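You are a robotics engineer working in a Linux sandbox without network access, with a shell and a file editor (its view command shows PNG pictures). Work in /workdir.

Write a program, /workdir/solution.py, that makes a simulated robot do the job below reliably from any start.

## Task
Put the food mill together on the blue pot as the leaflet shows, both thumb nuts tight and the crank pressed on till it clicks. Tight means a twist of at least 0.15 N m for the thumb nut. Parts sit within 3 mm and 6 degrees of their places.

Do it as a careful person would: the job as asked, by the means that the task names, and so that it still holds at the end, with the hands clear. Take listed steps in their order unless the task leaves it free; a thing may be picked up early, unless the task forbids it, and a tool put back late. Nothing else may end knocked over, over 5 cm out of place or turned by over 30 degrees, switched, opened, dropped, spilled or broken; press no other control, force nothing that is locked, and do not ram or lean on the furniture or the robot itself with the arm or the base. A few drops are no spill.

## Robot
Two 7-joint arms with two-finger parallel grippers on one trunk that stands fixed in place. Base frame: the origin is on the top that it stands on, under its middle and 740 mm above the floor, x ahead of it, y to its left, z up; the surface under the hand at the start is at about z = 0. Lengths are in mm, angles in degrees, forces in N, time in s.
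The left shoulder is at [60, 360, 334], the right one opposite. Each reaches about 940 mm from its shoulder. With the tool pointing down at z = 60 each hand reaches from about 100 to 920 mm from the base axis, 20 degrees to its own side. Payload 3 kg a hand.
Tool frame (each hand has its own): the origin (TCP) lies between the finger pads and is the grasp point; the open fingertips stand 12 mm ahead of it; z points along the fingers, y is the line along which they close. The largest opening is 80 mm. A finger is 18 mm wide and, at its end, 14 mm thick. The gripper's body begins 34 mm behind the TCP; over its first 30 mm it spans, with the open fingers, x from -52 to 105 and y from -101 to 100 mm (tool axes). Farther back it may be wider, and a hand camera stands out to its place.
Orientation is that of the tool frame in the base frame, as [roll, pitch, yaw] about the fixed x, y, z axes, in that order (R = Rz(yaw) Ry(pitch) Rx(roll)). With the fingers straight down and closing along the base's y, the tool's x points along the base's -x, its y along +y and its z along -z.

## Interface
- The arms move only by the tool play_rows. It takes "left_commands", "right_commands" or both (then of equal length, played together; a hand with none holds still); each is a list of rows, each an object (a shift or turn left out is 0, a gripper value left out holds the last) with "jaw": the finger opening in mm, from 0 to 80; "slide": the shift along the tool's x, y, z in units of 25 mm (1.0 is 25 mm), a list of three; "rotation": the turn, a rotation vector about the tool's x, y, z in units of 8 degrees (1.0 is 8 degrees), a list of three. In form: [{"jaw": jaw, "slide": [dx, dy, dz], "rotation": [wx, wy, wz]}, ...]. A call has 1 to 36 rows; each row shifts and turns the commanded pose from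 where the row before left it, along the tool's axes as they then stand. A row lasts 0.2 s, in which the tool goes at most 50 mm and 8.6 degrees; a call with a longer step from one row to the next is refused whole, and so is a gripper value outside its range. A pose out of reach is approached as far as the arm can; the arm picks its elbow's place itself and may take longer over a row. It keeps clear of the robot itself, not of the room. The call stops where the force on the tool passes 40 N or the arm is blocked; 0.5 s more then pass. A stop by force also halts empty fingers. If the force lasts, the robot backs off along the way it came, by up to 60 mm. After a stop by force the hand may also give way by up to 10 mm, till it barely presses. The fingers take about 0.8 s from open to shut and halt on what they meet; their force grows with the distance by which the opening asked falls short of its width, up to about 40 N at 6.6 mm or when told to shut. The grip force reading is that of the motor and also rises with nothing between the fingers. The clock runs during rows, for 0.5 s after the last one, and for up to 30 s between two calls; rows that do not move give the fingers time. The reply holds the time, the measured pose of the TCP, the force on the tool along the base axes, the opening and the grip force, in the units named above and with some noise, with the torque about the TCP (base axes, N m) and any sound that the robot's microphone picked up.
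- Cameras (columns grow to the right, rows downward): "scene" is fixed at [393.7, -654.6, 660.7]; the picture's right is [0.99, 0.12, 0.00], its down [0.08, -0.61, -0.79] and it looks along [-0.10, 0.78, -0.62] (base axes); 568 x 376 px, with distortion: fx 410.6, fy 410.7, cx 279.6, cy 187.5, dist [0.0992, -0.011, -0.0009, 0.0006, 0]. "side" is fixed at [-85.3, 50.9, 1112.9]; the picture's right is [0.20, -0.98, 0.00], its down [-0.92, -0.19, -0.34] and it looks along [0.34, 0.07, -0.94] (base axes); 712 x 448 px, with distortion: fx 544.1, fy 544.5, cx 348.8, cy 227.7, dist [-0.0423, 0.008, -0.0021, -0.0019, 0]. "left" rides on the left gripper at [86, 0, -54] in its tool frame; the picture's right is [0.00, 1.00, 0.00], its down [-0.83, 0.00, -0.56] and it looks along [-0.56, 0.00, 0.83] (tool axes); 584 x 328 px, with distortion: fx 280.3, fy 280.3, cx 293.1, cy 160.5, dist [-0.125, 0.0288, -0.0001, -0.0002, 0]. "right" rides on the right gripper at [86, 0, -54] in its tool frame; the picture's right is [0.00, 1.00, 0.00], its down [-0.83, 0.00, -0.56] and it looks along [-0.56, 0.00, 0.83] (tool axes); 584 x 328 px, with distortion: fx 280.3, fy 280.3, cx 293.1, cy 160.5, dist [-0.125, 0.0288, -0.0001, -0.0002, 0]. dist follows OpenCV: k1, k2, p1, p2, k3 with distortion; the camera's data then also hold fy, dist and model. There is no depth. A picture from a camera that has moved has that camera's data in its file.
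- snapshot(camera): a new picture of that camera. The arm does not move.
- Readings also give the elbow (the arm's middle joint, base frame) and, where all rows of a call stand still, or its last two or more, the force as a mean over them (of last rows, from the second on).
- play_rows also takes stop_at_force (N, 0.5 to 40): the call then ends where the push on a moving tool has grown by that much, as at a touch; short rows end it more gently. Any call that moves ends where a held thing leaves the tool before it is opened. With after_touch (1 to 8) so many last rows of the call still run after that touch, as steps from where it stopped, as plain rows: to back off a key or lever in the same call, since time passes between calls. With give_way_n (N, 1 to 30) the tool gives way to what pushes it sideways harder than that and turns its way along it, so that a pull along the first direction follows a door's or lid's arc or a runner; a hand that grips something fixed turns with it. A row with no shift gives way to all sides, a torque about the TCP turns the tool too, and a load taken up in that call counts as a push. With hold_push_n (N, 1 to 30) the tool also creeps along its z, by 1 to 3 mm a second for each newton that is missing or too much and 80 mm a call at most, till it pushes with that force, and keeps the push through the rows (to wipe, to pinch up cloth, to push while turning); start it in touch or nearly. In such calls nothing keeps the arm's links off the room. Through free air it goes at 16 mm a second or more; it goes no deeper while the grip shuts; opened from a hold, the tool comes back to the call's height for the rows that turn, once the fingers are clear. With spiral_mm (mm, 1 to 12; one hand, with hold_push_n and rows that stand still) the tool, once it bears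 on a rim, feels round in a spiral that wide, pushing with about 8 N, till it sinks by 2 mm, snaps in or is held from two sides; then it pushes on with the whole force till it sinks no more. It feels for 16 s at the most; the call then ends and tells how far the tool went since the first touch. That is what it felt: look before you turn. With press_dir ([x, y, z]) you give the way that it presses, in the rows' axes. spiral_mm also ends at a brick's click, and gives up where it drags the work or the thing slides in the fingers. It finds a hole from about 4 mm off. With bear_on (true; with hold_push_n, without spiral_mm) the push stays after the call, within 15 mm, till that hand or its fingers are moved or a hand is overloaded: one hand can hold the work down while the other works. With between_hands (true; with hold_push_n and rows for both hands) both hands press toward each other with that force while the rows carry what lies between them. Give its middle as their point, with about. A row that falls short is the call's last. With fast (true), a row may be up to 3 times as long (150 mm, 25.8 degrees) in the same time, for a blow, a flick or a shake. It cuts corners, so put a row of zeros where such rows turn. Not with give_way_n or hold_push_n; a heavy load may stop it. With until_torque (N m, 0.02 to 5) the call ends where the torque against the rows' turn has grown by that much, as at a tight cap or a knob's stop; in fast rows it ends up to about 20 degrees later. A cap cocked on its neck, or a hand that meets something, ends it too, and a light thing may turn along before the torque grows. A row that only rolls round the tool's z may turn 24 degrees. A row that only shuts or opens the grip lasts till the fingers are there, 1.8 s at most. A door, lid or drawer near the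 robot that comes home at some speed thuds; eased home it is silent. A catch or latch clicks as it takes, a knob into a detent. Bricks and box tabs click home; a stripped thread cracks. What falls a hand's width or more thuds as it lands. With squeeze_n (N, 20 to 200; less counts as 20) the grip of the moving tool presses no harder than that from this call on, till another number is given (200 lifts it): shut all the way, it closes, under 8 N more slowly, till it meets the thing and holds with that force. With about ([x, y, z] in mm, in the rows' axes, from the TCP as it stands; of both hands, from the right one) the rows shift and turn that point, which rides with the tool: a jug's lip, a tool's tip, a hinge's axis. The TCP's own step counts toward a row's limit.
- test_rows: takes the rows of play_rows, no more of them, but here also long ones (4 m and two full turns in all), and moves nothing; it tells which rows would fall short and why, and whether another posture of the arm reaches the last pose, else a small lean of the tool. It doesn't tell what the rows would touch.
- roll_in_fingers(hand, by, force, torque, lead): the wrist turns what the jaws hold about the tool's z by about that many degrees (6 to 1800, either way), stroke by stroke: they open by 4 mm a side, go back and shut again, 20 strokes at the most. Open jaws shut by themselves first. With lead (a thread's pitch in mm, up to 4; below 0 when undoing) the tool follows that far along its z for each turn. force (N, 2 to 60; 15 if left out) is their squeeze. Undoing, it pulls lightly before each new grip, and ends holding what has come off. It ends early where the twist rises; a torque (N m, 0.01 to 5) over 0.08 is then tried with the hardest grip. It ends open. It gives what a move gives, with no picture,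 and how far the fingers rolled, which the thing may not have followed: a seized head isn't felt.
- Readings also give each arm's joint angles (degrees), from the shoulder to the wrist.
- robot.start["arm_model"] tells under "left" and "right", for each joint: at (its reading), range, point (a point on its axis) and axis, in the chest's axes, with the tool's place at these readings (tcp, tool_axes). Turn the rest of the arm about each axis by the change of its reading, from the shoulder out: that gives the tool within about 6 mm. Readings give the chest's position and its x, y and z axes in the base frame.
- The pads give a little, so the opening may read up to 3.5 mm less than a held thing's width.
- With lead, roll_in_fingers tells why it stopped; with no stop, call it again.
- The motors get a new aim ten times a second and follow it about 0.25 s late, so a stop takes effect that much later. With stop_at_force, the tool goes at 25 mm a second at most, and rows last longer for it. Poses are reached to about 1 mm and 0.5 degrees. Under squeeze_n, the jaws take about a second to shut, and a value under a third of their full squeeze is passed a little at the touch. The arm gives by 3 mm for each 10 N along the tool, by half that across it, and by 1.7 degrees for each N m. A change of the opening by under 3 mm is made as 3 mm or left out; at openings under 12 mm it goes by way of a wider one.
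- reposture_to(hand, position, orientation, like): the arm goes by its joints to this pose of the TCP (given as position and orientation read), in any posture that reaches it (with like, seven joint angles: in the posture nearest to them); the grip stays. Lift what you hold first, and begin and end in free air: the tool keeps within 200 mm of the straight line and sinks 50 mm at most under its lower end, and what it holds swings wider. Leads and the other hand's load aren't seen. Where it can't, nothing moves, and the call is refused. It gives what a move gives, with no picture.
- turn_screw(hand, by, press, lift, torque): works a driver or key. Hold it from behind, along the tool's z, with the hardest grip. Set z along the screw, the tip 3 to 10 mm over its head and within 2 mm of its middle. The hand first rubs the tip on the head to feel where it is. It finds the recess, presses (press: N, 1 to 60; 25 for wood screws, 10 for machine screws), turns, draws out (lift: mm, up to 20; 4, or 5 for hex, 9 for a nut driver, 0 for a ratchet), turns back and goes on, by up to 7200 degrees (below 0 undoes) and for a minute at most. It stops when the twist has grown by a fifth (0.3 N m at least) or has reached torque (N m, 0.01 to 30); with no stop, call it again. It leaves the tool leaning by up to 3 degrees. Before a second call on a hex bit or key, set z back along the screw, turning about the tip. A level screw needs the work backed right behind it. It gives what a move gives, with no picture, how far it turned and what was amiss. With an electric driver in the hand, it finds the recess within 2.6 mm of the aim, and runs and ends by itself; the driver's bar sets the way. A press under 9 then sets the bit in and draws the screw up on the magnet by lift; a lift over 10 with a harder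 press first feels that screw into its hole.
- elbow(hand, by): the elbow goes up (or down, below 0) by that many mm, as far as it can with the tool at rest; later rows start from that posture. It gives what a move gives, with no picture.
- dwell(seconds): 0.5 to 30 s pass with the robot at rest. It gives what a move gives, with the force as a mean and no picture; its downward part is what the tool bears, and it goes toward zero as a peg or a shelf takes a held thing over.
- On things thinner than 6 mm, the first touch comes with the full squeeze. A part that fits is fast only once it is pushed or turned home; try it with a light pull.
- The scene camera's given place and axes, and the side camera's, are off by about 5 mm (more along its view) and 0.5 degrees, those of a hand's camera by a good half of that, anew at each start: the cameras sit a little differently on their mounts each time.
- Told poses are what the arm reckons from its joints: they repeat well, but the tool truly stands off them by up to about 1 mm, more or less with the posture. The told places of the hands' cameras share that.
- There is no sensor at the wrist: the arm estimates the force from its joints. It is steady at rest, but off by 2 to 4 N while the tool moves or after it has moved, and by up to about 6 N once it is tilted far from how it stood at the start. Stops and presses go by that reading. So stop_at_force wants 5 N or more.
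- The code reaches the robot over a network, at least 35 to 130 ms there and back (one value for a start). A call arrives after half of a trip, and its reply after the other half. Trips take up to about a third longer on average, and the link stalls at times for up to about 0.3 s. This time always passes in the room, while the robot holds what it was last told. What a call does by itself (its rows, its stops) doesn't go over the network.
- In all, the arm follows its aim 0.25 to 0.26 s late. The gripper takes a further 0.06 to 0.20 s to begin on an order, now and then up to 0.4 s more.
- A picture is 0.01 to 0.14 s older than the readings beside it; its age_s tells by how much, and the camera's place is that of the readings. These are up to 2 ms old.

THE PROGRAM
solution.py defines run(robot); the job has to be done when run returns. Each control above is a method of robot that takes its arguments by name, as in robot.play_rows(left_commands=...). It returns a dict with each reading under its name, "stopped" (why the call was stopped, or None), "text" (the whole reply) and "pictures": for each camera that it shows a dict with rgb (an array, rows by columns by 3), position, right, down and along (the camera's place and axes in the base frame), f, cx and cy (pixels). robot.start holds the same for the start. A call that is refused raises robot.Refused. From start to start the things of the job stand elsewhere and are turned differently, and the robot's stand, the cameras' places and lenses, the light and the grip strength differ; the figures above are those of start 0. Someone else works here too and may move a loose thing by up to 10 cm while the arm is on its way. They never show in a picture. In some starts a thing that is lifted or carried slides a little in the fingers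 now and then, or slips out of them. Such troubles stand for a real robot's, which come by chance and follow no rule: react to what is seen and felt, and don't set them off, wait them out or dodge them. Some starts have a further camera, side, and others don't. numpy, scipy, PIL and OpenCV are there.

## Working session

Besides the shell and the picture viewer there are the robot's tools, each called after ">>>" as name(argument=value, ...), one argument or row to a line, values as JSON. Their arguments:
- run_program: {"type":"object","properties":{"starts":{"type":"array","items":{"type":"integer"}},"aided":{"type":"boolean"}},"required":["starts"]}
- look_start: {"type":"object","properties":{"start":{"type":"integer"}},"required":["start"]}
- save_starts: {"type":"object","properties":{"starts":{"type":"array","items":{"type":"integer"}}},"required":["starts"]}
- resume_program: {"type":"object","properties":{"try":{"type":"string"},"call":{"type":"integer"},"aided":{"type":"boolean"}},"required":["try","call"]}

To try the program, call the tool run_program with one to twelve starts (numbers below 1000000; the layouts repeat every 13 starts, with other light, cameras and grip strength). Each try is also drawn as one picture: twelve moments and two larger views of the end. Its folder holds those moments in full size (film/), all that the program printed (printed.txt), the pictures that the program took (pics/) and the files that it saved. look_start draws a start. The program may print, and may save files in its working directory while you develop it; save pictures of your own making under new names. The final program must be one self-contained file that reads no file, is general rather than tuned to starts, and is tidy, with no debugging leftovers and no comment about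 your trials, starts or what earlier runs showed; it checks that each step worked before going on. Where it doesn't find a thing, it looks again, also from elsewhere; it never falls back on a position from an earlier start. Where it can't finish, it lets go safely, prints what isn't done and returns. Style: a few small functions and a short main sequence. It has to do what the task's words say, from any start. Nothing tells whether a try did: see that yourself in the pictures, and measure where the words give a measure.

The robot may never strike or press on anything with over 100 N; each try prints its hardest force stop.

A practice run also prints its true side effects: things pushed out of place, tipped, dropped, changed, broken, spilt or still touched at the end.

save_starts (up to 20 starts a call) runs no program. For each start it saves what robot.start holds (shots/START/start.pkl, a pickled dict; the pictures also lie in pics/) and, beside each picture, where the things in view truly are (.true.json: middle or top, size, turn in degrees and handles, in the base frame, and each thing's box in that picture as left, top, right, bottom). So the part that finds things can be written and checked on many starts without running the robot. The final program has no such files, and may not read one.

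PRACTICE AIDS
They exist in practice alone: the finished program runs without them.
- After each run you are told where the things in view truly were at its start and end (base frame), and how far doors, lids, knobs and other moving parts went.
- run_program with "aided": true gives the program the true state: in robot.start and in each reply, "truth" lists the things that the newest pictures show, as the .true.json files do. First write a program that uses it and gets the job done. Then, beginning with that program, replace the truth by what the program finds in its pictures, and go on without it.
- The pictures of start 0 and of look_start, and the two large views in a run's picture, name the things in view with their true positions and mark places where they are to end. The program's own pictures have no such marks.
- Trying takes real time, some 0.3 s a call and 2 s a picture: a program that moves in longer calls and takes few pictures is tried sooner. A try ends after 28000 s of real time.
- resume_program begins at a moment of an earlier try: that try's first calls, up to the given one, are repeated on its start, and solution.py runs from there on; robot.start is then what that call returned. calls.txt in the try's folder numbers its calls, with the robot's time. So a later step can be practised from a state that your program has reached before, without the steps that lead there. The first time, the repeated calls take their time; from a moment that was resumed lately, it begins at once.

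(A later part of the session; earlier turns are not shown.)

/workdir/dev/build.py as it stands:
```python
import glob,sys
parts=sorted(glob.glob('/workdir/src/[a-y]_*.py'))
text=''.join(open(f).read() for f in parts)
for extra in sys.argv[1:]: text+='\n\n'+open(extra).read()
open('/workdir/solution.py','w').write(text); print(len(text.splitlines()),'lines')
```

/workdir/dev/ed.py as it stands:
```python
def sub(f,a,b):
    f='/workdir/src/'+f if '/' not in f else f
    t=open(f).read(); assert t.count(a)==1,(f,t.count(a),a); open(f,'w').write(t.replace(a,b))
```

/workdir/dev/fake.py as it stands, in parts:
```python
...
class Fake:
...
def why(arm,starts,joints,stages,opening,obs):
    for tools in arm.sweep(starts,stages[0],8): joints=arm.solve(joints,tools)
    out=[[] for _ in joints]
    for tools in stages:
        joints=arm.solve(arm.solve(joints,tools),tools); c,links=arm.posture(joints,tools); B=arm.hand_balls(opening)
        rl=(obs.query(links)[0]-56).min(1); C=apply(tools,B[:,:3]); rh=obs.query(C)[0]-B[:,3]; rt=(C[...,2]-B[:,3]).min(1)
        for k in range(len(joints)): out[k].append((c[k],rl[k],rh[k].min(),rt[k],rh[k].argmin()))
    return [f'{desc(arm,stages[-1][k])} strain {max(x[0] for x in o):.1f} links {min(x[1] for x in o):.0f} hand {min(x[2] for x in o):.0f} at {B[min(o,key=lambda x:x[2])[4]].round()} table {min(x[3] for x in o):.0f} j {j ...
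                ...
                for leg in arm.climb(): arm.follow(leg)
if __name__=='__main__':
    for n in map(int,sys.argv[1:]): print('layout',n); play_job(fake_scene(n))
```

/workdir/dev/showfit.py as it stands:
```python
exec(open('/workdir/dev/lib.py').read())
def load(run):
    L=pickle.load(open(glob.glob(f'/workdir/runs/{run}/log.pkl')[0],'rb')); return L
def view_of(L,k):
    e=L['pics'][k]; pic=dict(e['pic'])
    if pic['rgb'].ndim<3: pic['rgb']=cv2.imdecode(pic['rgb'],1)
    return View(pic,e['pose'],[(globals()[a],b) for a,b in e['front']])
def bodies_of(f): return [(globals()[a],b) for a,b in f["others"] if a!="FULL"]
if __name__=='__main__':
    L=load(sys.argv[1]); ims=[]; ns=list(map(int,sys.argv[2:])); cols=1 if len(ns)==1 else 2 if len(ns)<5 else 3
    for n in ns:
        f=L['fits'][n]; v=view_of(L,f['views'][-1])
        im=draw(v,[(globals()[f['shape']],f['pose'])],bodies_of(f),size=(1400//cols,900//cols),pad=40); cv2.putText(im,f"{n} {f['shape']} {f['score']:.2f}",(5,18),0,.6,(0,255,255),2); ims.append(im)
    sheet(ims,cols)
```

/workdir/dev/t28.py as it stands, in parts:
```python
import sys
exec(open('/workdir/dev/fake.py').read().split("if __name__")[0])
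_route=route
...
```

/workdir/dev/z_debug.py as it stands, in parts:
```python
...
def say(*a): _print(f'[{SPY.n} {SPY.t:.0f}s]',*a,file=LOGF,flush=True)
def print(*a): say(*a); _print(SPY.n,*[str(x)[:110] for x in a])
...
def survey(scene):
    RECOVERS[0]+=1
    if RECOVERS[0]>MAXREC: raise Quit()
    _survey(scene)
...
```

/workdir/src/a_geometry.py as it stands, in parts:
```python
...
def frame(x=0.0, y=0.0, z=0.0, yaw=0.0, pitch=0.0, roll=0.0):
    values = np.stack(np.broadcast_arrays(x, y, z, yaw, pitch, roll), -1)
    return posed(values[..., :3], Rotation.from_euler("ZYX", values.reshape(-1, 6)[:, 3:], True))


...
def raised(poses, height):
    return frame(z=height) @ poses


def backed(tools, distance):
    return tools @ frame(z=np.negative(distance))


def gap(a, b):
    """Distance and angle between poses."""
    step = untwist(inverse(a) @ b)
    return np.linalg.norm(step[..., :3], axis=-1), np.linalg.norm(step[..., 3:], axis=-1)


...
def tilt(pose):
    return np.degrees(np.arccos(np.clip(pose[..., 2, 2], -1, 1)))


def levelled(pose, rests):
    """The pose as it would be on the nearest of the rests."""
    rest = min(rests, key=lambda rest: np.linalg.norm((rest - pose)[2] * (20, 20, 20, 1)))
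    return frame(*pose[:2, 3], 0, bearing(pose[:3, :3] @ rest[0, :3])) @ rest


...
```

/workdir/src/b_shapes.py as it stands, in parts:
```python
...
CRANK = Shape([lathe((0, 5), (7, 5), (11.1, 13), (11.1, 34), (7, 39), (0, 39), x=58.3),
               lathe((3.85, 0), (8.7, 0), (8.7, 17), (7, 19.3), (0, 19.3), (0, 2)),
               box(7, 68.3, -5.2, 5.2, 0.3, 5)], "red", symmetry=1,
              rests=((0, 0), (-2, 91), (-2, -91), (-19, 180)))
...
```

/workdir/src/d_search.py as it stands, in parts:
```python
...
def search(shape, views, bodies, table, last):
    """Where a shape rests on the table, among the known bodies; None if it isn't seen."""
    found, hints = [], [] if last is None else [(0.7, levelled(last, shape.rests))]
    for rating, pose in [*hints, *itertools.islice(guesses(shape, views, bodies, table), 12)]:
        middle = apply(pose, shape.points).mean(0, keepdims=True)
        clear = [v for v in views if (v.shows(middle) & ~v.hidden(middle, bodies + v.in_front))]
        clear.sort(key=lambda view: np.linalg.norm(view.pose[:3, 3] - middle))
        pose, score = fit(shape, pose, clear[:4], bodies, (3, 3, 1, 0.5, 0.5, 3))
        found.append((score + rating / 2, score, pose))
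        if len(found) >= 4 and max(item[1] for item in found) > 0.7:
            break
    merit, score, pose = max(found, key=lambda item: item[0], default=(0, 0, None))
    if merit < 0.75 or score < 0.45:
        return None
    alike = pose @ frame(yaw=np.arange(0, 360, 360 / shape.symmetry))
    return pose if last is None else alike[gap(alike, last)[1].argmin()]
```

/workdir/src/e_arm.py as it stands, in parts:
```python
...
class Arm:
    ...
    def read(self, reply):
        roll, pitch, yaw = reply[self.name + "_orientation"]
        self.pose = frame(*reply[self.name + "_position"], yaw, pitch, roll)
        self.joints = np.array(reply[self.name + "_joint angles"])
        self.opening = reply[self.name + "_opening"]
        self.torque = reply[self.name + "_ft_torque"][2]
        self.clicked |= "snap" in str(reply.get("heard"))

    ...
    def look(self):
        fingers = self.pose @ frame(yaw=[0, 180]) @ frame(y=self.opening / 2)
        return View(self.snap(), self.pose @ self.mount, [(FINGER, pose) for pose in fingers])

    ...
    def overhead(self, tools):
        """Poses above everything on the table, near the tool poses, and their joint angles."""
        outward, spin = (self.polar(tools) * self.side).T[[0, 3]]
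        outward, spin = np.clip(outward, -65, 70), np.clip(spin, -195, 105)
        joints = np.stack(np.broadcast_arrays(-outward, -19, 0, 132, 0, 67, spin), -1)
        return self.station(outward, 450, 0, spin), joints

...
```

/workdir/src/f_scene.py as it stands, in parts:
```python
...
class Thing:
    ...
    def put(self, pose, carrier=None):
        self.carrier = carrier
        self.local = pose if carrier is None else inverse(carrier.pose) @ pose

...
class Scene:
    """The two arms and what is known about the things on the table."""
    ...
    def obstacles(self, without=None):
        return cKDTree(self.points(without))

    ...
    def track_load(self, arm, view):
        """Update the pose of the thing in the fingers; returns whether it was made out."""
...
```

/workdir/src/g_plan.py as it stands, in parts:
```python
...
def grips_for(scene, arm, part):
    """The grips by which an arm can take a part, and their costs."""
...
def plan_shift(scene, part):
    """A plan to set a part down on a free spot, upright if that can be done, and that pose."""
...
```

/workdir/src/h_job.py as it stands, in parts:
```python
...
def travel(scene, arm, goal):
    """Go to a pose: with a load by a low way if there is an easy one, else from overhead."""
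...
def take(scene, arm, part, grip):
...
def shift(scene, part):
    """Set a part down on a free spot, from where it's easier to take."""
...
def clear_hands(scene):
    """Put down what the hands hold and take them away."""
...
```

```bash
cd /workdir && for s in 36 38; do awk '/STEP 11/,/STEP 12/' runs/040_start$s/log.txt | cut -c1-150; grep "STEP 1[34]" runs/040_start$s/log.txt; done; grep -n "def truth_pose" -A12 dev/*.py | head -30
```

```text
[850 1649s] STEP 11 centre_bowl [('bowl', 319.0, -280.0, 108.0, 176.0), (' pot', 318.0, -279.0, 45.0, 2.0)]
[855 1661s] plan bowl seat 2.9 left (r647 z124 s26 l-0) -> (r647 z124 s26 l-0)
[860 1672s]     fit#169 BOWL 0.68 d [ 1.  -4.1 -0.1] [-0.  -0.1 -4.2] at [ 318.8 -280.9   59.9] tilt 0.1
[864 1676s]     fit#170 BOWL 0.65 d [-0.3 -0.1 -0.3] [-0.2 -0.   0.6] at [ 318.5 -281.    59.7] tilt 0.2
[864 1676s]     fit#171 BOWL 0.67 d [ 0.1  0.1 -0.2] [-0.1 -0.   0. ] at [ 318.6 -280.9   59.8] tilt 0.2
[864 1676s]     fit#172 POT 0.70 d [-0.6 -1.3  0.8] [-0.2 -0.  -0.4] at [ 318.  -279.5    0.8] tilt 0.2
[865 1680s]   feel False left [-0.2 -0.4 -0.5] F [0.7, -0.8, 0.4]
[866 1682s]   shut 2.2
[867 1684s]   feel False left [-1.3 -1.  -0.2] F [3.2, -0.8, 2.3]
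[877 1696s]     fit#173 BOWL 0.73 d [-1.5  0.8  0.1] [ 0.1 -0.1 -1.4] at [ 316.4 -278.5   60.1] tilt 0.2
[881 1700s]     fit#174 BOWL 0.63 d [ 0.2 -0.8 -0.3] [-0.2 -0.2  0.4] at [ 316.6 -279.3   59.7] tilt 0.3
[881 1700s]     fit#175 BOWL 0.67 d [-0.1  0.  -0.3] [-0.2 -0.1 -0.6] at [ 316.6 -279.3   59.7] tilt 0.2
[881 1700s]     fit#176 POT 0.70 d [ 0.7 -1.  -0.6] [-0.2 -0.1  0.8] at [ 318.6 -280.5   -0.6] tilt 0.2
[882 1704s]   feel False left [0.3 1.4 0.4] F [-0.6, -1.6, 0.5]
[883 1705s]   shut 2.0
[884 1706s]   feel False left [ 0.6 -0.7 -0.2] F [-3.0, -0.5, 1.1]
[894 1718s]     fit#177 BOWL 0.74 d [-0.9 -0.8  0.3] [ 0.1 -0.1 -0.2] at [ 317.6 -281.1   60.3] tilt 0.2
[896 1720s]     fit#178 BOWL 0.65 d [ 0.3 -0.5 -0.5] [-0.1 -0.1  0. ] at [ 317.9 -281.6   59.5] tilt 0.2
[896 1720s]     fit#179 BOWL 0.67 d [-0.1 -0.  -0.4] [-0.1 -0.1 -0. ] at [ 317.7 -281.6   59.6] tilt 0.2
[896 1720s]     fit#180 POT 0.67 d [-0.4  0.4 -0.1] [-0.   0.1 -0. ] at [ 318.2 -280.1   -0.1] tilt 0.1
[896 1720s] STEP 12 mount crank [('bowl', 318.0, -281.0, 108.0, -177.0), (' pot', 318.0, -279.0, 45.0, 2.0)]
[1381 2694s] STEP 13 press_crank [('bowl', 318.0, -281.0, 108.0, -177.0), (' pot', 318.0, -279.0, 45.0, 2.0)]
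[1394 2725s] STEP 14 clear_hands [('bowl', 318.0, -281.0, 108.0, -177.0), (' pot', 318.0, -279.0, 45.0, 2.0)]
[691 1330s] STEP 11 centre_bowl [('bowl', 264.0, 187.0, 108.0, 83.0), (' pot', 266.0, 187.0, 45.0, -90.0)]
[696 1341s] plan bowl seat 2.9 left (r352 z126 s-89 l-0) -> (r352 z126 s-89 l-0)
[701 1351s]     fit#139 BOWL 0.64 d [-4.2  0.   0.4] [ 0.  -0.5 -4.5] at [264.5 186.4  60.4] tilt 0.5
[705 1355s]     fit#140 BOWL 0.60 d [-1.  -0.1  0.2] [-0.1 -0.1  0.3] at [263.5 186.3  60.2] tilt 0.1
[705 1355s]     fit#141 BOWL 0.63 d [0.3 0.  0.2] [-0.  -0.2 -0.1] at [263.8 186.3  60.2] tilt 0.2
[705 1355s]     fit#142 POT 0.73 d [ 0.  -0.5  0.6] [-0.1 -0.  -0.2] at [265.3 186.1   0.6] tilt 0.1
[706 1359s]   feel False left [-0.6 -0.7  0.5] F [0.6, -1.8, 1.0]
[707 1360s]   shut 2.1
[708 1363s]   feel False left [0.2 0.4 0.1] F [1.2, -1.4, 3.8]
[717 1373s]     fit#143 BOWL 0.66 d [1.9 1.3 0.5] [ 0.1 -0.5 -1.4] at [267.2 187.4  60.5] tilt 0.5
[721 1377s]     fit#144 BOWL 0.59 d [-1.2 -0.1 -0.1] [ 0.  -0.1  0.6] at [266.  187.3  59.9] tilt 0.1
[721 1377s]     fit#145 BOWL 0.61 d [ 0.4  0.  -0. ] [ 0.1 -0.2 -0.4] at [266.3 187.4  60. ] tilt 0.2
[721 1377s]     fit#146 POT 0.71 d [-0.6  0.2 -0.3] [0.1 0.  0.2] at [264.7 186.3  -0.3] tilt 0.1
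[722 1381s]   feel False left [ 0.7  0.3 -0.4] F [1.4, -0.6, 1.1]
[723 1382s]   shut 2.1
[724 1383s]   feel False left [-0.5 -0.5 -0.6] F [3.2, -2.4, 1.4]
[734 1394s]     fit#147 BOWL 0.66 d [0.1 0.7 0.5] [-0.1 -0.6 -0.8] at [264.9 186.9  60.5] tilt 0.6
[738 1398s]     fit#148 BOWL 0.58 d [-1.1  0.1 -0.3] [ 0.  -0.2  0.1] at [263.7 187.   59.7] tilt 0.2
[738 1398s]     fit#149 BOWL 0.61 d [ 0.1 -0.1 -0.2] [-0.  -0.2 -0. ] at [263.8 187.   59.8] tilt 0.2
[738 1398s]     fit#150 POT 0.70 d [ 0.3 -0.  -0.1] [0.  0.1 0. ] at [265.  186.3  -0.1] tilt 0.1
[738 1398s] STEP 12 mount crank [('bowl', 264.0, 188.0, 108.0, 90.0), (' pot', 266.0, 187.0, 45.0, -90.0)]
[812 1554s] STEP 13 press_crank [('bowl', 264.0, 188.0, 108.0, 90.0), (' pot', 266.0, 187.0, 45.0, -90.0)]
[827 1584s] STEP 14 clear_hands [('bowl', 264.0, 188.0, 108.0, 90.0), (' pot', 266.0, 187.0, 45.0, -90.0)]
dev/bundle.py:57:def truth_pose(t):
dev/bundle.py-58-    c=t['centre']; n=t['name']; y=t.get('yaw',0)
dev/bundle.py-59-    if n=='mill paddle': return frame(c[0],c[1],0,y)@frame(yaw=-38)@frame(-3.97)@frame(yaw=38)
dev/bundle.py-60-    if n=='mill crank': T=frame(c[0],c[1],c[2],y,-2,91)@frame(-30.35,0,-19.5); return T
dev/bundle.py-61-    return frame(c[0],c[1],14 if n=='cross bar' else 0,y)
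```

```bash
cd /workdir && sed -i '1a exec(open("/workdir/dev/bundle.py").read().split("if __name__")[0])' dev/t30.py && export OMP_NUM_THREADS=1 OPENBLAS_NUM_THREADS=1; sed -i 's/truth_pose(tr\[.mill bowl.\])/raised(truth_pose(tr["mill bowl"]),60)/' dev/t30.py; timeout 550 python -u dev/t30.py
```

```text
start26 215 7 +0.8(0.70) +0.8(0.70) +0.8(0.71) +0.8(0.71) pot [-0.7 -0.2] bowl [-0.6  0.5] +0.2 0.70
start28 187 9 +0.3(0.64) +0.3(0.64) +0.5(0.60) +0.5(0.60) pot [-1.6 -1. ] bowl [-2.5 -0.6] -0.5 0.60
start29 819 6 +0.8(0.63) +0.4(0.63) +0.8(0.63) +0.6(0.63) pot [-0.7 -0.4] bowl [-1.3 -1.6] +0.1 0.51
start30 254 8 +0.2(0.69) -4.9(0.62) +0.3(0.65) +0.3(0.65) pot [ 0.3 -2.3] bowl [-0.2 -1.4] +0.2 0.59
start34 239 7 -0.2(0.67) -0.2(0.66) -0.5(0.69) -0.5(0.69) pot [ 0.4 -1.1] bowl [ 0.  -0.2] +0.2 0.70
start34 735 6 -0.4(0.64) -0.4(0.64) -0.4(0.68) -0.4(0.67) pot [-0.   0.2] bowl [ 0.1 -0.5] +0.6 0.56
start35 823 7 +0.0(0.56) +0.0(0.56) -0.0(0.58) -5.0(0.52) pot [-0.6 -1.4] bowl [-0.9 -0.3] -0.1 0.52
start35 881 8 -0.2(0.57) -0.3(0.57) -0.3(0.60) -0.3(0.60) pot [-0.5 -0.6] bowl [-0.6  0.3] -0.1 0.55
start36 134 5 +0.5(0.64) +0.5(0.64) +0.6(0.66) +0.6(0.65) pot [1.4 0.6] bowl [0.5 1. ] -0.5 0.68
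start36 943 6 +0.6(0.57) +0.6(0.57) +0.7(0.62) +0.7(0.62) pot [1. 0.] bowl [1.  0.1] -0.1 0.58
start36 985 6 +0.8(0.61) +0.7(0.61) +0.8(0.65) +0.7(0.64) pot [ 0.7 -0.7] bowl [1.9 1.2] -0.2 0.57
start37 522 6 +0.2(0.63) +0.1(0.63) +0.2(0.61) +0.2(0.60) pot [1.  0.7] bowl [0.5 1. ] +0.0 0.57
start37 850 6 +0.4(0.59) +0.4(0.59) +0.4(0.59) +0.4(0.59) pot [0.5 0.6] bowl [1.  1.4] +5.9 0.53
start37 953 5 +0.2(0.64) +0.2(0.64) -0.0(0.64) -0.1(0.63) pot [1.  0.9] bowl [-0.4  0.7] +0.1 0.54
```

```bash
cd /workdir && awk '/STEP 12/,/STEP 13/' runs/040_start36/log.txt | grep -v "fit#.*\(BOWL\|PADDLE\)" | grep -v "search FULL\|search LEAF" | cut -c1-150 | head -70
```

```text
[896 1720s] STEP 12 mount crank [('bowl', 318.0, -281.0, 108.0, -177.0), (' pot', 318.0, -279.0, 45.0, 2.0)]
[901 1733s] plan crank seat None
[901 1733s] plan crank shift None
[901 1733s] plan crank shift None
[901 1733s] plan crank shift None
[901 1733s] plan crank shift None
[901 1733s] Setback: no arm can move the crank
[943 1794s]   search CRANK [ 320.5 -510.     6.3] yaw 173 tilt 91
[943 1794s] plan crank seat None
[943 1794s] plan crank shift None
[943 1794s] plan crank shift None
[943 1794s] plan crank shift None
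[943 1794s] plan crank shift None
[943 1794s] Setback: no arm can move the crank
[985 1872s]   search CRANK [ 320.5 -509.3    4.8] yaw 174 tilt 91
[985 1872s] plan crank seat None
[985 1872s] plan crank shift None
[985 1872s] plan crank shift None
[985 1872s] plan crank shift None
[985 1872s] plan crank shift None
[985 1872s] Setback: no arm can move the crank
[1027 1952s]   search CRANK [ 320.5 -510.5    7.5] yaw 174 tilt 91
[1027 1952s] plan crank seat None
[1027 1952s] plan crank shift None
[1027 1952s] plan crank shift None
[1027 1952s] plan crank shift None
[1027 1952s] plan crank shift None
[1027 1952s] Setback: no arm can move the crank
[1069 2030s]   search CRANK [ 320.4 -509.6    5.6] yaw 174 tilt 91
[1069 2030s] plan crank seat None
[1069 2030s] plan crank shift None
[1069 2030s] plan crank shift None
[1069 2030s] plan crank shift None
[1069 2030s] plan crank shift None
[1069 2030s] Setback: no arm can move the crank
[1111 2106s]   search CRANK [ 320.5 -509.6    6.1] yaw 174 tilt 91
[1111 2106s] plan crank seat None
[1111 2106s] plan crank shift None
[1111 2106s] plan crank shift None
[1111 2106s] plan crank shift None
[1111 2106s] plan crank shift None
[1111 2106s] Setback: no arm can move the crank
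[1153 2190s]   search CRANK [ 320.3 -510.7    8.8] yaw 173 tilt 91
[1153 2190s] plan crank seat None
[1153 2190s] plan crank shift None
[1153 2190s] plan crank shift 21.8 right (r295 z17 s110 l-14) -> (r537 z18 s-13 l-14)
[1157 2219s]     fit#181 CRANK 0.72 d [-1.9  1.9 -1.6] [ 0.2 -0.4  0.9] at [ 318.5 -508.8    8.1] tilt 90.7
[1161 2223s]     fit#182 CRANK 0.72 d [ 0.1 -0.6 -0.9] [ 0.2 -0.1  0.2] at [ 318.6 -509.4    8.8] tilt 90.8
[1161 2223s]     fit#183 CRANK 0.73 d [-0.   0.  -0.9] [ 0.3 -0.2 -0.1] at [ 318.5 -509.4    8.8] tilt 90.7
[1162 2226s]   feel False left [ 0.5 -0.1 -0.2] F [-1.8, -0.2, 1.9]
[1163 2228s]   shut 16.9
[1169 2242s]     fit#184 CRANK* 0.51 d [-0.7 -1.6  0.3] [-2.  -2.3  2.3] at [337.9  78.3  59.7] tilt 90.9
[1169 2242s]     fit#185 CRANK* 0.62 d [ 2.7  1.8 -2.6] [-1.2 -2.8  2.6] at [341.3  81.7  56.8] tilt 90.1
[1169 2242s]     fit#186 CRANK* 0.67 d [ 0.6  0.4 -1.1] [-2.  -4.1  0.5] at [339.2  80.3  58.3] tilt 89.6
[1170 2248s]   feel False left [-0.8 -0.8  0. ] F [-1.8, -2.5, 6.2]
[1176 2261s] plan crank seat None
[1176 2261s] plan crank shift 15.0 left (r340 z19 s-94 l-31) -> (r338 z31 s-89 l60)
[1181 2272s]     fit#187 CRANK 0.73 d [-2.5 -1.5 -0.7] [-0.2  0.2 -0.1] at [338.3  79.3   8.9] tilt 91.3
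[1185 2276s]     fit#188 CRANK 0.70 d [ 0.3 -0.2 -1.2] [ 0.  -0.3  0.5] at [338.6  79.1   8.4] tilt 90.8
[1185 2276s]     fit#189 CRANK 0.72 d [-0.3 -0.5 -1.2] [-0.3 -0.3  0.1] at [338.2  78.6   8.5] tilt 91.0
[1186 2279s]   feel False left [-0.2 -0.  -0.5] F [-0.2, -0.5, 0.3]
[1187 2281s]   shut 20.3
[1188 2282s]   stop: play_rows stopped in row 5 (left hand): the held thing left the tool; the commanded pose is now the 
[1188 2282s] Setback: the crank slipped out of the fingers
[1235 2352s]   search CRANK [359.6  98.3  10.8] yaw 137 tilt 91
[1235 2352s] plan crank seat 15.0 left (r343 z18 s85 l53) -> (r707 z194 s-24 l-38)
[1235 2352s] plan crank shift 14.1 right (r570 z19 s172 l-31) -> (r517 z23 s122 l60)
[1240 2387s]     fit#190 CRANK 0.72 d [-1.  -2.5 -1.4] [-0.2 -0.8  1. ] at [358.6  95.8   8.2] tilt 90.6
[1242 2389s]     fit#191 CRANK 0.74 d [ 1.3  0.9 -1.1] [-0.1 -0.6  1. ] at [359.9  96.7   8.6] tilt 90.7
[1242 2389s]     fit#192 CRANK 0.74 d [-0.3 -0.2 -1. ] [-0.1 -0.8 -0.6] at [359.6  96.5   8.7] tilt 90.6
```

```bash
cd /workdir && cat > dev/t31.py <<'EOF'
import sys
exec(open('/workdir/dev/fake.py').read().split("if __name__")[0])
def scene_from(path):
    d=pickle.load(open(path,'rb')); st=pickle.load(open('shots/0/start.pkl','rb')); st.update(d['start']); sc=Scene(Fake(st)); ts=[*sc.things,sc.bar_rest]
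    for t,(l,c) in zip(ts,d['things']): t.local,t.carrier=l,None if c is None else ts[c]
    sc.table,sc.surveys=d['table'],d['surveys']; return sc
if __name__=='__main__':
    sc=scene_from('runs/040_start36/scene_896.pkl'); c=sc.crank; arm=sc.arms[1]; P=c.pose; print(P.round(2))
    for pose in (P,levelled(P,CRANK.rests)):
        c.put(pose); grips,costs=grips_for(sc,arm,c); print(pose[2,3],len(grips),np.isfinite(costs).sum(),np.sort(costs)[:5])
    stages=backed(c.pose@grips,[[90],[50],[20],[0]]); starts,joints=arm.overhead(stages[0])
    txt,m=why(arm,starts,joints,stages,c.width+24,sc.obstacles())
    for k in range(0,len(txt),max(1,len(txt)//40)): print(f'{costs[k]:.0f}',txt[k])
EOF
export OMP_NUM_THREADS=1 OPENBLAS_NUM_THREADS=1; python dev/t31.py | cut -c1-170
```

```text
[[  -0.99    0.02    0.1   320.24]
 [   0.1     0.02    0.99 -510.  ]
 [   0.02    1.     -0.02    5.28]
 [   0.      0.      0.      1.  ]]
5.277541934072074 2 0 [inf inf]
9.649928314946274 42 4 [10.67 11.42 12.03 13.96   inf]
inf (r295 z18 s111 l-21) strain 0.4 links 81 hand 1 at [ 4. 32. -1.  5.] table 4 j [ -25.   15.   -3.  160.   54.   25. -164.]
11 (r295 z18 s111 l-14) strain 0.6 links 64 hand 2 at [ 4. 32. -1.  5.] table 4 j [ -22.   15.   -1.  162.   55.   16. -161.]
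inf (r294 z17 s111 l-6) strain 0.8 links 47 hand 3 at [ 4. 32. -1.  5.] table 3 j [ -25.   16.    7.  164.   50.    5. -153.]
inf (r294 z16 s111 l1) strain inf links 35 hand 4 at [ 4. 29.  7.  5.] table 3 j [-21.  17. -12. 168. -30.  -3. -87.]
inf (r293 z17 s111 l8) strain inf links 31 hand 4 at [ 4. 29.  7.  5.] table 3 j [-48.  17.  10. 160. -89.  11. -34.]
inf (r293 z18 s111 l16) strain inf links 33 hand -8 at [-43.   7. -72.  10.] table 4 j [-58.  17.  24. 160. -96.  22. -25.]
inf (r293 z18 s111 l23) strain inf links 41 hand -20 at [   0.    0. -152.   52.] table 4 j [-55.  17.  27. 161. -97.  30. -18.]
inf (r293 z18 s-69 l-23) strain inf links 41 hand -20 at [   0.    0. -152.   52.] table 4 j [-55.  17.  27. 161. -97.  30. 162.]
inf (r293 z18 s-69 l-16) strain inf links 33 hand -8 at [ 86.  -4. -58.  10.] table 4 j [-58.  17.  24. 160. -96.  22. 155.]
inf (r293 z17 s-69 l-8) strain inf links 31 hand -9 at [ 86.  -4. -72.  10.] table 3 j [-48.  17.  10. 160. -89.  11. 146.]
inf (r294 z16 s-69 l-1) strain inf links 35 hand -9 at [100.  -4. -58.  10.] table 3 j [-21.  16. -12. 168. -30.  -3.  93.]
inf (r294 z17 s-69 l6) strain 0.8 links 47 hand -9 at [ 93.  -4. -72.  10.] table 3 j [-25.  16.   7. 164.  50.   5.  27.]
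inf (r295 z18 s-69 l14) strain 0.6 links 64 hand -7 at [100.  -4. -58.  10.] table 4 j [-22.  15.  -1. 162.  55.  16.  19.]
inf (r295 z18 s-69 l21) strain 0.4 links 81 hand 1 at [ -4. -32.  -1.   5.] table 4 j [-25.  15.  -3. 160.  54.  25.  16.]
inf (r239 z19 s114 l-36) strain 0.4 links 93 hand 6 at [  2. -42. -14.   8.] table -4 j [ -35.   16.   -6.  162.   51.   40. -175.]
14 (r238 z19 s114 l-29) strain 0.6 links 69 hand 8 at [  2. -42. -14.   8.] table 4 j [ -29.   13.   -6.  165.   55.   31. -174.]
inf (r238 z18 s114 l-21) strain 0.8 links 44 hand 9 at [  2. -42. -14.   8.] table 4 j [ -22.   12.   -7.  167.   62.   23. -174.]
inf (r237 z18 s114 l-14) strain inf links 23 hand 10 at [  2. -42. -14.   8.] table 4 j [ -13.   13.   -8.  168.   72.   16. -177.]
inf (r236 z20 s115 l-6) strain inf links -26 hand 11 at [  0. -26.   7.   5.] table 4 j [  97.  -24. -135.  180.   19.  -21. -144.]
inf (r237 z17 s114 l-6) strain inf links 8 hand 10 at [  2. -42. -14.   8.] table 3 j [ -11.   15.   -3.  167.   84.    7. -182.]
inf (r235 z19 s114 l1) strain inf links -46 hand 10 at [  0. -26.   7.   5.] table 3 j [ -18.   23.  -18.  181.  -20.  -31. -102.]
inf (r236 z16 s114 l1) strain inf links -2 hand 11 at [ 0. 26.  3.  5.] table 3 j [ -31.   16.    8.  178.   18.  -12. -125.]
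inf (r235 z21 s113 l8) strain inf links -54 hand 11 at [  0. -26.   7.   5.] table 4 j [ -54.   31.   35.  179.   35.  -42. -138.]
inf (r236 z17 s114 l8) strain inf links -12 hand 10 at [ 0. 26.  7.  5.] table 3 j [-162.  -22.  137.  178.  -22.  -16.  -86.]
inf (r236 z18 s114 l16) strain inf links -13 hand 4 at [   0.    0. -152.   52.] table 4 j [-139.  -33.  120.  177.  -38.  -19.  -62.]
inf (r235 z18 s114 l23) strain inf links -7 hand -5 at [   0.    0. -152.   52.] table 4 j [-122.  -53.  110.  171.  -67.  -27.  -23.]
inf (r235 z19 s114 l31) strain inf links 2 hand -19 at [   0.  -49. -132.   20.] table 4 j [ -84.   22.   56.  170. -106.   49.   -9.]
inf (r234 z19 s114 l38) strain inf links 13 hand -36 at [   0.    0. -152.   52.] table 5 j [ -61.   19.   43.  169. -101.   52.   -3.]
inf (r234 z19 s-66 l-38) strain inf links 13 hand -36 at [   0.    0. -152.   52.] table -8 j [ -61.   19.   43.  169. -101.   52.  177.]
inf (r235 z19 s-66 l-31) strain inf links 2 hand -19 at [   0.   49. -132.   20.] table 4 j [ -84.   22.   56.  170. -106.   49.  171.]
inf (r235 z18 s-66 l-23) strain inf links -7 hand -9 at [100.   4. -72.  10.] table 4 j [-122.  -53.  110.  171.  -67.  -27.  157.]
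inf (r236 z18 s-66 l-16) strain inf links -13 hand -9 at [100.   4. -72.  10.] table 4 j [-139.  -33.  120.  177.  -38.  -19.  118.]
inf (r235 z21 s-67 l-8) strain inf links -54 hand -1 at [100.   4. -72.  10.] table 4 j [-54.  31.  35. 179.  35. -42.  42.]
inf (r236 z17 s-66 l-8) strain inf links -12 hand -6 at [100.   4. -72.  10.] table 3 j [-162.  -22.  137.  178.  -22.  -16.   94.]
inf (r235 z19 s-66 l-1) strain inf links -46 hand 10 at [100.   4. -65.  10.] table 3 j [-18.  23. -19. 181. -20. -31.  78.]
inf (r236 z16 s-66 l-1) strain inf links -2 hand 3 at [100.   4. -72.  10.] table 3 j [-31.  16.   8. 178.  18. -12.  55.]
inf (r236 z20 s-65 l6) strain inf links -26 hand 11 at [ 0. 26.  7.  5.] table 4 j [  97.  -24. -135.  180.   19.  -21.   36.]
inf (r237 z17 s-66 l6) strain inf links 8 hand 10 at [ -2.  42. -14.   8.] table 3 j [-11.  15.  -3. 167.  84.   7.  -2.]
inf (r237 z18 s-66 l14) strain inf links 23 hand 10 at [ -2.  42. -14.   8.] table 4 j [-13.  13.  -8. 168.  72.  16.   3.]
inf (r238 z18 s-66 l21) strain 0.8 links 44 hand 9 at [ -2.  42. -14.   8.] table 4 j [-22.  12.  -7. 167.  62.  23.   6.]
12 (r238 z19 s-66 l29) strain 0.6 links 69 hand 8 at [ -2.  42. -14.   8.] table 4 j [-29.  13.  -6. 165.  55.  31.   6.]
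11 (r239 z19 s-66 l36) strain 0.4 links 93 hand 6 at [ -2.  42. -14.   8.] table 5 j [-35.  16.  -6. 162.  51.  40.   5.]
```

```bash
cd /workdir && for r in 040_start35 040_start36 036_start11 036_start2 036_start4; do echo == $r; awk '/STEP 12/,/STEP 13/' runs/$r/log.txt | grep -E "plan crank s[a-z]* [0-9]|shut|stop|heard|search CRANK|CRANK\* " | awk '!/CRANK\*/ || !seen[$1]++' | cut -c1-130 | tail -n 22; done
```

```text
== 040_start35
[767 1481s] plan crank seat 18.8 left (r304 z18 s130 l53) -> (r625 z195 s-52 l-37)
[767 1481s] plan crank shift 24.5 left (r358 z19 s-56 l-31) -> (r466 z22 s-47 l60)
[775 1497s]   shut 16.9
[777 1503s]   stop: play_rows stopped in row 9 (left hand): the held thing left the tool; the commanded pose is now the 
[777 1503s]   heard thud
[823 1568s]   search CRANK [413.6 439.1   9. ] yaw 103 tilt 91
[823 1568s] plan crank shift 22.4 left (r345 z17 s1 l6) -> (r454 z17 s13 l6)
[833 1607s]   shut 16.9
[835 1611s]   stop: play_rows stopped in row 7 (left hand): the held thing left the tool; the commanded pose is now the 
[881 1678s]   search CRANK [456.5 264.9  11.7] yaw 153 tilt 91
[881 1678s] plan crank seat 14.5 left (r362 z18 s72 l53) -> (r624 z195 s-52 l-37)
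[881 1678s] plan crank shift 22.3 left (r414 z19 s-105 l-31) -> (r408 z22 s-120 l60)
[891 1719s]   shut 16.7
[895 1725s]     fit#172 CRANK* 0.73 d [-0.2 -0.1  0.1] [ 0.4 -0.3 -0. ] at [460.5 259.8  49.9] tilt 0.5
[902 1746s] plan crank seat 3.4 right (r737 z18 s48 l0) -> (r561 z179 s114 l0)
[913 1772s]   shut 16.9
[918 1780s]     fit#178 CRANK* 0.73 d [ 0.1 -0.1 -0.2] [ 0.2  0.6 -0.8] at [504.4 -18.8 194.7] tilt 0.8
[920 1782s]     fit#183 CRANK* 0.70 d [-0.1  0.1 -0.4] [ 0.4  0.6 -1. ] at [505.1 -17.7 178.9] tilt 0.4
[925 1788s]     fit#188 CRANK* 0.67 d [-0.   0.1 -0.2] [ 0.8  1.2 -0.5] at [504.9 -17.9 160.6] tilt 0.8
== 040_start36
[1188 2282s]   stop: play_rows stopped in row 5 (left hand): the held thing left the tool; the commanded pose is now the 
[1235 2352s]   search CRANK [359.6  98.3  10.8] yaw 137 tilt 91
[1235 2352s] plan crank seat 15.0 left (r343 z18 s85 l53) -> (r707 z194 s-24 l-38)
[1235 2352s] plan crank shift 14.1 right (r570 z19 s172 l-31) -> (r517 z23 s122 l60)
[1244 2394s]   shut 16.7
[1249 2403s]     fit#193 CRANK* 0.75 d [-0.4 -0.2  0.7] [-0.8  0.2  0.9] at [339.4  79.4  50.3] tilt 1.0
[1250 2410s]   stop: play_rows stopped in row 26 (right hand): the force on the tool changed by as much as was asked; the
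[1256 2423s] plan crank seat 4.5 left (r396 z18 s-55 l0) -> (r691 z177 s-119 l0)
[1265 2445s]   shut 17.1
[1267 2448s]   stop: play_rows stopped in row 4 (left hand): the held thing left the tool; the commanded pose is now the 
[1314 2519s]   search CRANK [312.4 -24.5  10.2] yaw 99 tilt 91
[1314 2519s] plan crank shift 11.2 right (r445 z16 s-52 l-1) -> (r459 z15 s79 l-1)
[1325 2569s]   shut 20.3
[1328 2576s]     fit#202 CRANK* 0.69 d [-0.2  0.4  0.6] [ 0.9 -0.2  0. ] at [340.3  80.9  58.9] tilt 91.3
[1335 2595s] plan crank shift 14.6 left (r431 z19 s-173 l-31) -> (r435 z31 s-129 l60)
[1346 2616s]   shut 20.3
[1350 2626s]     fit#208 CRANK* 0.70 d [-0.3  0.2 -0.5] [ 0.1 -0.2 -0.2] at [338.4  79.   48.5] tilt 0.3
[1358 2647s] plan crank seat 4.0 left (r440 z27 s-30 l0) -> (r713 z187 s76 l0)
[1367 2672s]   shut 21.2
[1371 2682s]     fit#214 CRANK* 0.72 d [-0.1 -0.1  0.1] [-0.1 -0.4 -0. ] at [ 318.4 -281.3  194.4] tilt 0.4
[1373 2684s]     fit#219 CRANK* 0.68 d [-0.1 -0.2  0.1] [-0.2 -0.4 -0. ] at [ 318.2 -281.3  178.5] tilt 0.5
[1378 2690s]     fit#224 CRANK* 0.69 d [ 0.  -0.2 -0.1] [ 0.1 -0.6  0.1] at [ 317.4 -282.2  161.2] tilt 0.4
== 036_start11
[776 1552s] plan crank shift 21.8 left (r621 z19 s-20 l-31) -> (r464 z31 s29 l60)
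[786 1572s]   shut 20.6
[788 1576s]   stop: play_rows stopped in row 6 (left hand): the held thing left the tool; the commanded pose is now the 
[836 1651s]   search CRANK [ 283.9 -161.2    9.1] yaw 179 tilt 91
[836 1651s] plan crank shift 21.8 left (r516 z19 s-19 l-31) -> (r421 z32 s-14 l60)
[847 1693s]   shut 20.5
[851 1700s]     fit#166 CRANK* 0.67 d [ 0.8 -0.7  2.4] [ 0.5 -1.3  0.4] at [220.5 -40.5  52.2] tilt 1.1
[852 1710s]   stop: play_rows stopped in row 27 (left hand): the arm was blocked (forearm on something outside); the com
[858 1724s] plan crank seat 6.4 right (r358 z18 s-23 l8) -> (r578 z182 s77 l8)
[911 1820s]   search CRANK [226.1 -57.    9.6] yaw -179 tilt 91
[911 1820s] plan crank shift 22.1 left (r463 z19 s-193 l-31) -> (r488 z31 s-69 l60)
[922 1855s]   shut 20.3
[927 1865s]     fit#173 CRANK* 0.66 d [-0.9 -0.3  0.3] [0.1 0.5 0.2] at [219.7 -40.8  49.5] tilt 0.4
[934 1885s] plan crank seat 6.3 right (r357 z18 s12 l8) -> (r578 z181 s-23 l8)
[945 1911s]   shut 17.1
[950 1917s]     fit#179 CRANK* 0.71 d [-0.6 -0.4 -0.4] [-0.   0.9  0.4] at [285.2 171.1 194.6] tilt 0.8
[952 1918s]     fit#184 CRANK* 0.75 d [-0.6 -0.4 -0.5] [-0.1  0.6  0.6] at [284.3 171.2 179.2] tilt 0.3
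[957 1923s]     fit#189 CRANK* 0.76 d [-0.5 -0.3 -0.6] [-0.3  1.  -0.1] at [284.6 172.5 160.5] tilt 0.5
== 036_start2
[859 1735s] plan crank shift 22.3 left (r629 z17 s16 l6) -> (r615 z17 s-71 l6)
[870 1755s]   shut 17.1
[874 1762s]     fit#155 CRANK* 0.68 d [ 0.2 -0.1  0.5] [-0.4 -0.5  0.7] at [641.3 140.3  59.2] tilt 91.3
[881 1781s] plan crank shift 24.0 left (r553 z19 s-70 l-31) -> (r673 z31 s108 l60)
[892 1800s]   shut 20.4
[896 1809s]     fit#161 CRANK* 0.41 d [ 0.1 -2.9  0.1] [-1.7  0.3  1.3] at [640.1 137.1  50.6] tilt 1.7
[903 1828s] plan crank seat 2.9 left (r676 z27 s-171 l0) -> (r591 z190 s-157 l0)
[914 1854s]   shut 21.3
[916 1857s]   stop: play_rows stopped in row 2 (left hand): the held thing left the tool; the commanded pose is now the 
== 036_start4
[731 1416s] plan crank shift 20.4 right (r556 z16 s171 l-1) -> (r563 z16 s159 l-1)
[740 1437s]   shut 17.2
[745 1444s]     fit#145 CRANK* 0.68 d [ 0.3 -0.3  0.4] [-0.8  0.3  1.3] at [281.4 138.9  60.1] tilt 91.5
[752 1464s] plan crank shift 23.4 right (r598 z19 s156 l-31) -> (r597 z31 s111 l60)
[763 1484s]   shut 20.4
[765 1487s]   stop: play_rows stopped in row 2 (right hand): the held thing left the tool; the commanded pose is now the
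[813 1556s]   search CRANK [292.7 150.3   9.6] yaw 141 tilt 91
[813 1556s] plan crank shift 23.7 right (r608 z19 s162 l-31) -> (r563 z31 s153 l60)
[824 1595s]   shut 20.5
[829 1603s]     fit#154 CRANK* 0.46 d [2.3 2.  0.2] [-0.3  0.   0.5] at [281.2 141.7  49.3] tilt 0.3
[836 1624s] plan crank seat 2.8 right (r571 z27 s53 l0) -> (r733 z188 s45 l0)
[846 1647s]   shut 21.2
[850 1652s]     fit#160 CRANK* 0.70 d [-0.4 -0.6 -0. ] [ 0.6  0.7 -0.1] at [543.5 146.3 194. ] tilt 1.1
[852 1654s]     fit#165 CRANK* 0.70 d [-0.5 -0.4 -0.3] [ 0.8  0.9 -0. ] at [543.1 146.8 178. ] tilt 0.3
[857 1659s]     fit#170 CRANK* 0.71 d [-0.6 -0.5 -0.1] [ 0.6  0.7 -0.3] at [542.7 147.1 160.7] tilt 0.3
```

```bash
cd /workdir && cat > /tmp/e3.py <<'EOF'
exec(open('/workdir/dev/ed.py').read())
sub('d_search.py','''    alike = pose @ frame(yaw=np.arange(0, 360, 360 / shape.symmetry))
    return pose if last is None else alike[gap(alike, last)[1].argmin()]''','''    alike = levelled(pose, shape.rests) @ frame(yaw=np.arange(0, 360, 360 / shape.symmetry))
    return alike[0 if last is None else gap(alike, last)[1].argmin()]''')
EOF
python /tmp/e3.py; cat > dev/x.py <<'EOF'
MAXREC=30
def _run(robot):
    scene=Scene(robot); clear_hands(scene); scene.survey(); c=scene.crank; res=[]
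    for k in range(14):
        try:
            clear_hands(scene)
            if c.pose is None: scene.survey()
            (_, arm, grip, _), goal = plan_shift(scene, c)
            lying=tilt(c.pose)>45
            take(scene, arm, c, grip)
            say('TAKEN',grip[:3,3],arm.opening,SPY.last[arm.name+'_grip_force'])
            tag=f"{'L' if lying else 'U'}{'k' if grip[0,3]>30 else 'h'}"
            travel(scene,arm,raised(arm.pose,100))
            say('HIGH',arm.opening,SPY.last[arm.name+'_grip_force']); scene.track_load(arm,arm.look())
            shift(scene,c); res.append(tag)
            if k%4==3: scene.chance.random()
        except Setback as e:
            say('Setback',e); res.append(f"{'L' if lying else 'U'}{'k' if grip[0,3]>30 else 'h'}!{str(e)[10:17]}")
            if c.carrier is None: c.put(None)
    print(res) if 0 else _print(res)
EOF
python dev/build.py dev/z_debug.py dev/x.py
```

```text
1499 lines
```

>>> run_program(
  starts=[35,36,37,27],
  aided=true,
)

```text
start 35: the program ran to its end; ended at 901 s after 428 calls; force stops 0; side effects: none; picture: runs/041_start35/film.png
truly, at the start (base frame, mm): enamel pot middle [505.0, -18.0, 45.0], turned 3.0 degrees; mill bowl middle [441.0, -409.0, 48.0], turned -144.0 degrees; sieve disc middle [717.0, 91.0, 10.0], turned -154.0 degrees; mill paddle middle [504.0, 375.0, 52.0], turned -88.0 degrees; spacer sleeve middle [391.0, 147.0, 8.0], turned 61.0 degrees; cross bar middle [321.0, 171.0, 18.0], turned 90.0 degrees; thumb nut middle [386.0, 26.0, 8.0], turned -9.0 degrees; thumb nut middle [646.0, 197.0, 8.0], turned 25.0 degrees; mill crank middle [394.0, 389.0, 10.0], turned -138.0 degrees; bar rest middle [321.0, 171.0, 7.0], turned 90.0 degrees
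truly, at the end (base frame, mm): enamel pot middle [505.0, -18.0, 45.0], turned 3.0 degrees; mill bowl middle [441.0, -409.0, 48.0], turned -144.0 degrees; sieve disc middle [717.0, 91.0, 10.0], turned -154.0 degrees; mill paddle middle [504.0, 375.0, 52.0], turned -88.0 degrees; spacer sleeve middle [391.0, 147.0, 8.0], turned 61.0 degrees; cross bar middle [321.0, 171.0, 18.0], turned 90.0 degrees; thumb nut middle [386.0, 26.0, 8.0], turned -9.0 degrees; thumb nut middle [646.0, 197.0, 8.0], turned 25.0 degrees; mill crank middle [729.0, -460.0, 20.0], turned 0.0 degrees
['Lh', 'Lk', 'Uh!slipped', 'Lk', 'Uh', 'Uh', 'Uh', 'Uh', 'Uh', 'Uh', 'Uh', 'Uh!slipped', 'Lh', 'Lk']
428 END real 826 cpu 195

start 36: the program ran to its end; ended at 896 s after 416 calls; force stops 0; side effects: none; picture: runs/041_start36/film.png
truly, at the start (base frame, mm): enamel pot middle [318.0, -279.0, 45.0], turned 2.0 degrees; mill bowl middle [390.0, 38.0, 48.0], turned -167.0 degrees; sieve disc middle [200.0, -615.0, 10.0], turned 151.0 degrees; mill paddle middle [391.0, -683.0, 52.0], turned 165.0 degrees; spacer sleeve middle [521.0, -163.0, 8.0], turned -48.0 degrees; cross bar middle [472.0, -461.0, 18.0], turned -92.0 degrees; thumb nut middle [438.0, -213.0, 8.0], turned -123.0 degrees; thumb nut middle [551.0, -552.0, 8.0], turned 123.0 degrees; mill crank middle [290.0, -487.0, 10.0], turned 174.0 degrees; leaflet middle [686.0, -140.0, 133.0], turned -82.0 degrees; bar rest middle [472.0, -461.0, 7.0], turned -92.0 degrees
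truly, at the end (base frame, mm): enamel pot middle [318.0, -279.0, 45.0], turned 2.0 degrees; mill bowl middle [390.0, 38.0, 48.0], turned -167.0 degrees; sieve disc middle [200.0, -615.0, 10.0], turned 151.0 degrees; mill paddle middle [391.0, -683.0, 52.0], turned 165.0 degrees; spacer sleeve middle [521.0, -163.0, 8.0], turned -48.0 degrees; cross bar middle [472.0, -461.0, 18.0], turned -92.0 degrees; thumb nut middle [438.0, -213.0, 8.0], turned -123.0 degrees; thumb nut middle [551.0, -552.0, 8.0], turned 123.0 degrees; mill crank middle [455.0, 294.0, 20.0], turned 89.0 degrees
['Lh', 'Lk', 'Uh', 'Uh', 'Uh', 'Uh', 'Uh!slipped', 'Lh', 'Lk', 'Uh', 'Uh', 'Uh', 'Uh', 'Uh']
416 END real 843 cpu 196

start 37: the program ran to its end; ended at 1427 s after 685 calls; force stops 0; side effects: none; picture: runs/041_start37/film.png
truly, at the start (base frame, mm): enamel pot middle [281.0, 173.0, 45.0], turned -76.0 degrees; mill bowl middle [378.0, 428.0, 48.0], turned -88.0 degrees; sieve disc middle [209.0, -50.0, 10.0], turned -118.0 degrees; mill paddle middle [422.0, -262.0, 52.0], turned 38.0 degrees; spacer sleeve middle [474.0, 132.0, 8.0], turned 167.0 degrees; cross bar middle [425.0, -65.0, 18.0], turned -114.0 degrees; thumb nut middle [520.0, 270.0, 8.0], turned 142.0 degrees; thumb nut middle [117.0, -212.0, 8.0], turned 2.0 degrees; mill crank middle [253.0, -252.0, 10.0], turned 175.0 degrees; leaflet middle [692.0, 180.0, 133.0], turned -81.0 degrees; bar rest middle [425.0, -65.0, 7.0], turned -114.0 degrees
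truly, at the end (base frame, mm): enamel pot middle [281.0, 173.0, 45.0], turned -76.0 degrees; mill bowl middle [378.0, 428.0, 48.0], turned -88.0 degrees; sieve disc middle [209.0, -50.0, 10.0], turned -118.0 degrees; mill paddle middle [422.0, -262.0, 52.0], turned 38.0 degrees; spacer sleeve middle [474.0, 132.0, 8.0], turned 167.0 degrees; cross bar middle [426.0, -65.0, 18.0], turned -113.0 degrees; thumb nut middle [520.0, 270.0, 8.0], turned 142.0 degrees; thumb nut middle [117.0, -212.0, 8.0], turned 2.0 degrees; mill crank middle [610.0, -159.0, 20.0], turned 0.0 degrees
['Lk!slipped', "Lk!isn't w", "Lk!isn't w", "Lk!isn't w", "Lk!isn't w", 'Lk', "Uh!isn't w", 'Lk', 'Uh!met som', 'Uh', 'Uh', "Uh!isn't w", 'Uh', 'Uh']
685 END real 1422 cpu 529

start 27: the program ran to its end; ended at 1102 s after 516 calls; force stops 0; side effects: none; picture: runs/041_start27/film.png
truly, at the start (base frame, mm): enamel pot middle [405.0, 168.0, 45.0], turned -77.0 degrees; mill bowl middle [305.0, 513.0, 48.0], turned 21.0 degrees; sieve disc middle [158.0, -7.0, 10.0], turned -74.0 degrees; mill paddle middle [244.0, -284.0, 52.0], turned 62.0 degrees; spacer sleeve middle [299.0, -46.0, 8.0], turned -23.0 degrees; cross bar middle [416.0, -89.0, 18.0], turned -79.0 degrees; thumb nut middle [202.0, 157.0, 8.0], turned -1.0 degrees; thumb nut middle [494.0, -4.0, 8.0], turned 20.0 degrees; mill crank middle [304.0, -183.0, 10.0], turned 0.0 degrees; leaflet middle [689.0, 239.0, 133.0], turned -83.0 degrees; bar rest middle [416.0, -89.0, 7.0], turned -79.0 degrees
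truly, at the end (base frame, mm): enamel pot middle [405.0, 168.0, 45.0], turned -77.0 degrees; mill bowl middle [305.0, 513.0, 48.0], turned 21.0 degrees; sieve disc middle [158.0, -7.0, 10.0], turned -74.0 degrees; mill paddle middle [244.0, -284.0, 52.0], turned 62.0 degrees; spacer sleeve middle [299.0, -46.0, 8.0], turned -23.0 degrees; cross bar middle [416.0, -89.0, 18.0], turned -79.0 degrees; thumb nut middle [202.0, 157.0, 8.0], turned -1.0 degrees; thumb nut middle [494.0, -4.0, 8.0], turned 20.0 degrees; mill crank middle [615.0, -92.0, 10.0], turned 44.0 degrees
['Lk', 'Uh', 'Uh', "Uh!isn't w", 'Uh', 'Uh!slipped', 'Lk', 'Uk!slipped', 'Lk', 'Uk', 'Uh', 'Uk', 'Uk!slipped', 'Lk']
516 END real 1021 cpu 281
```

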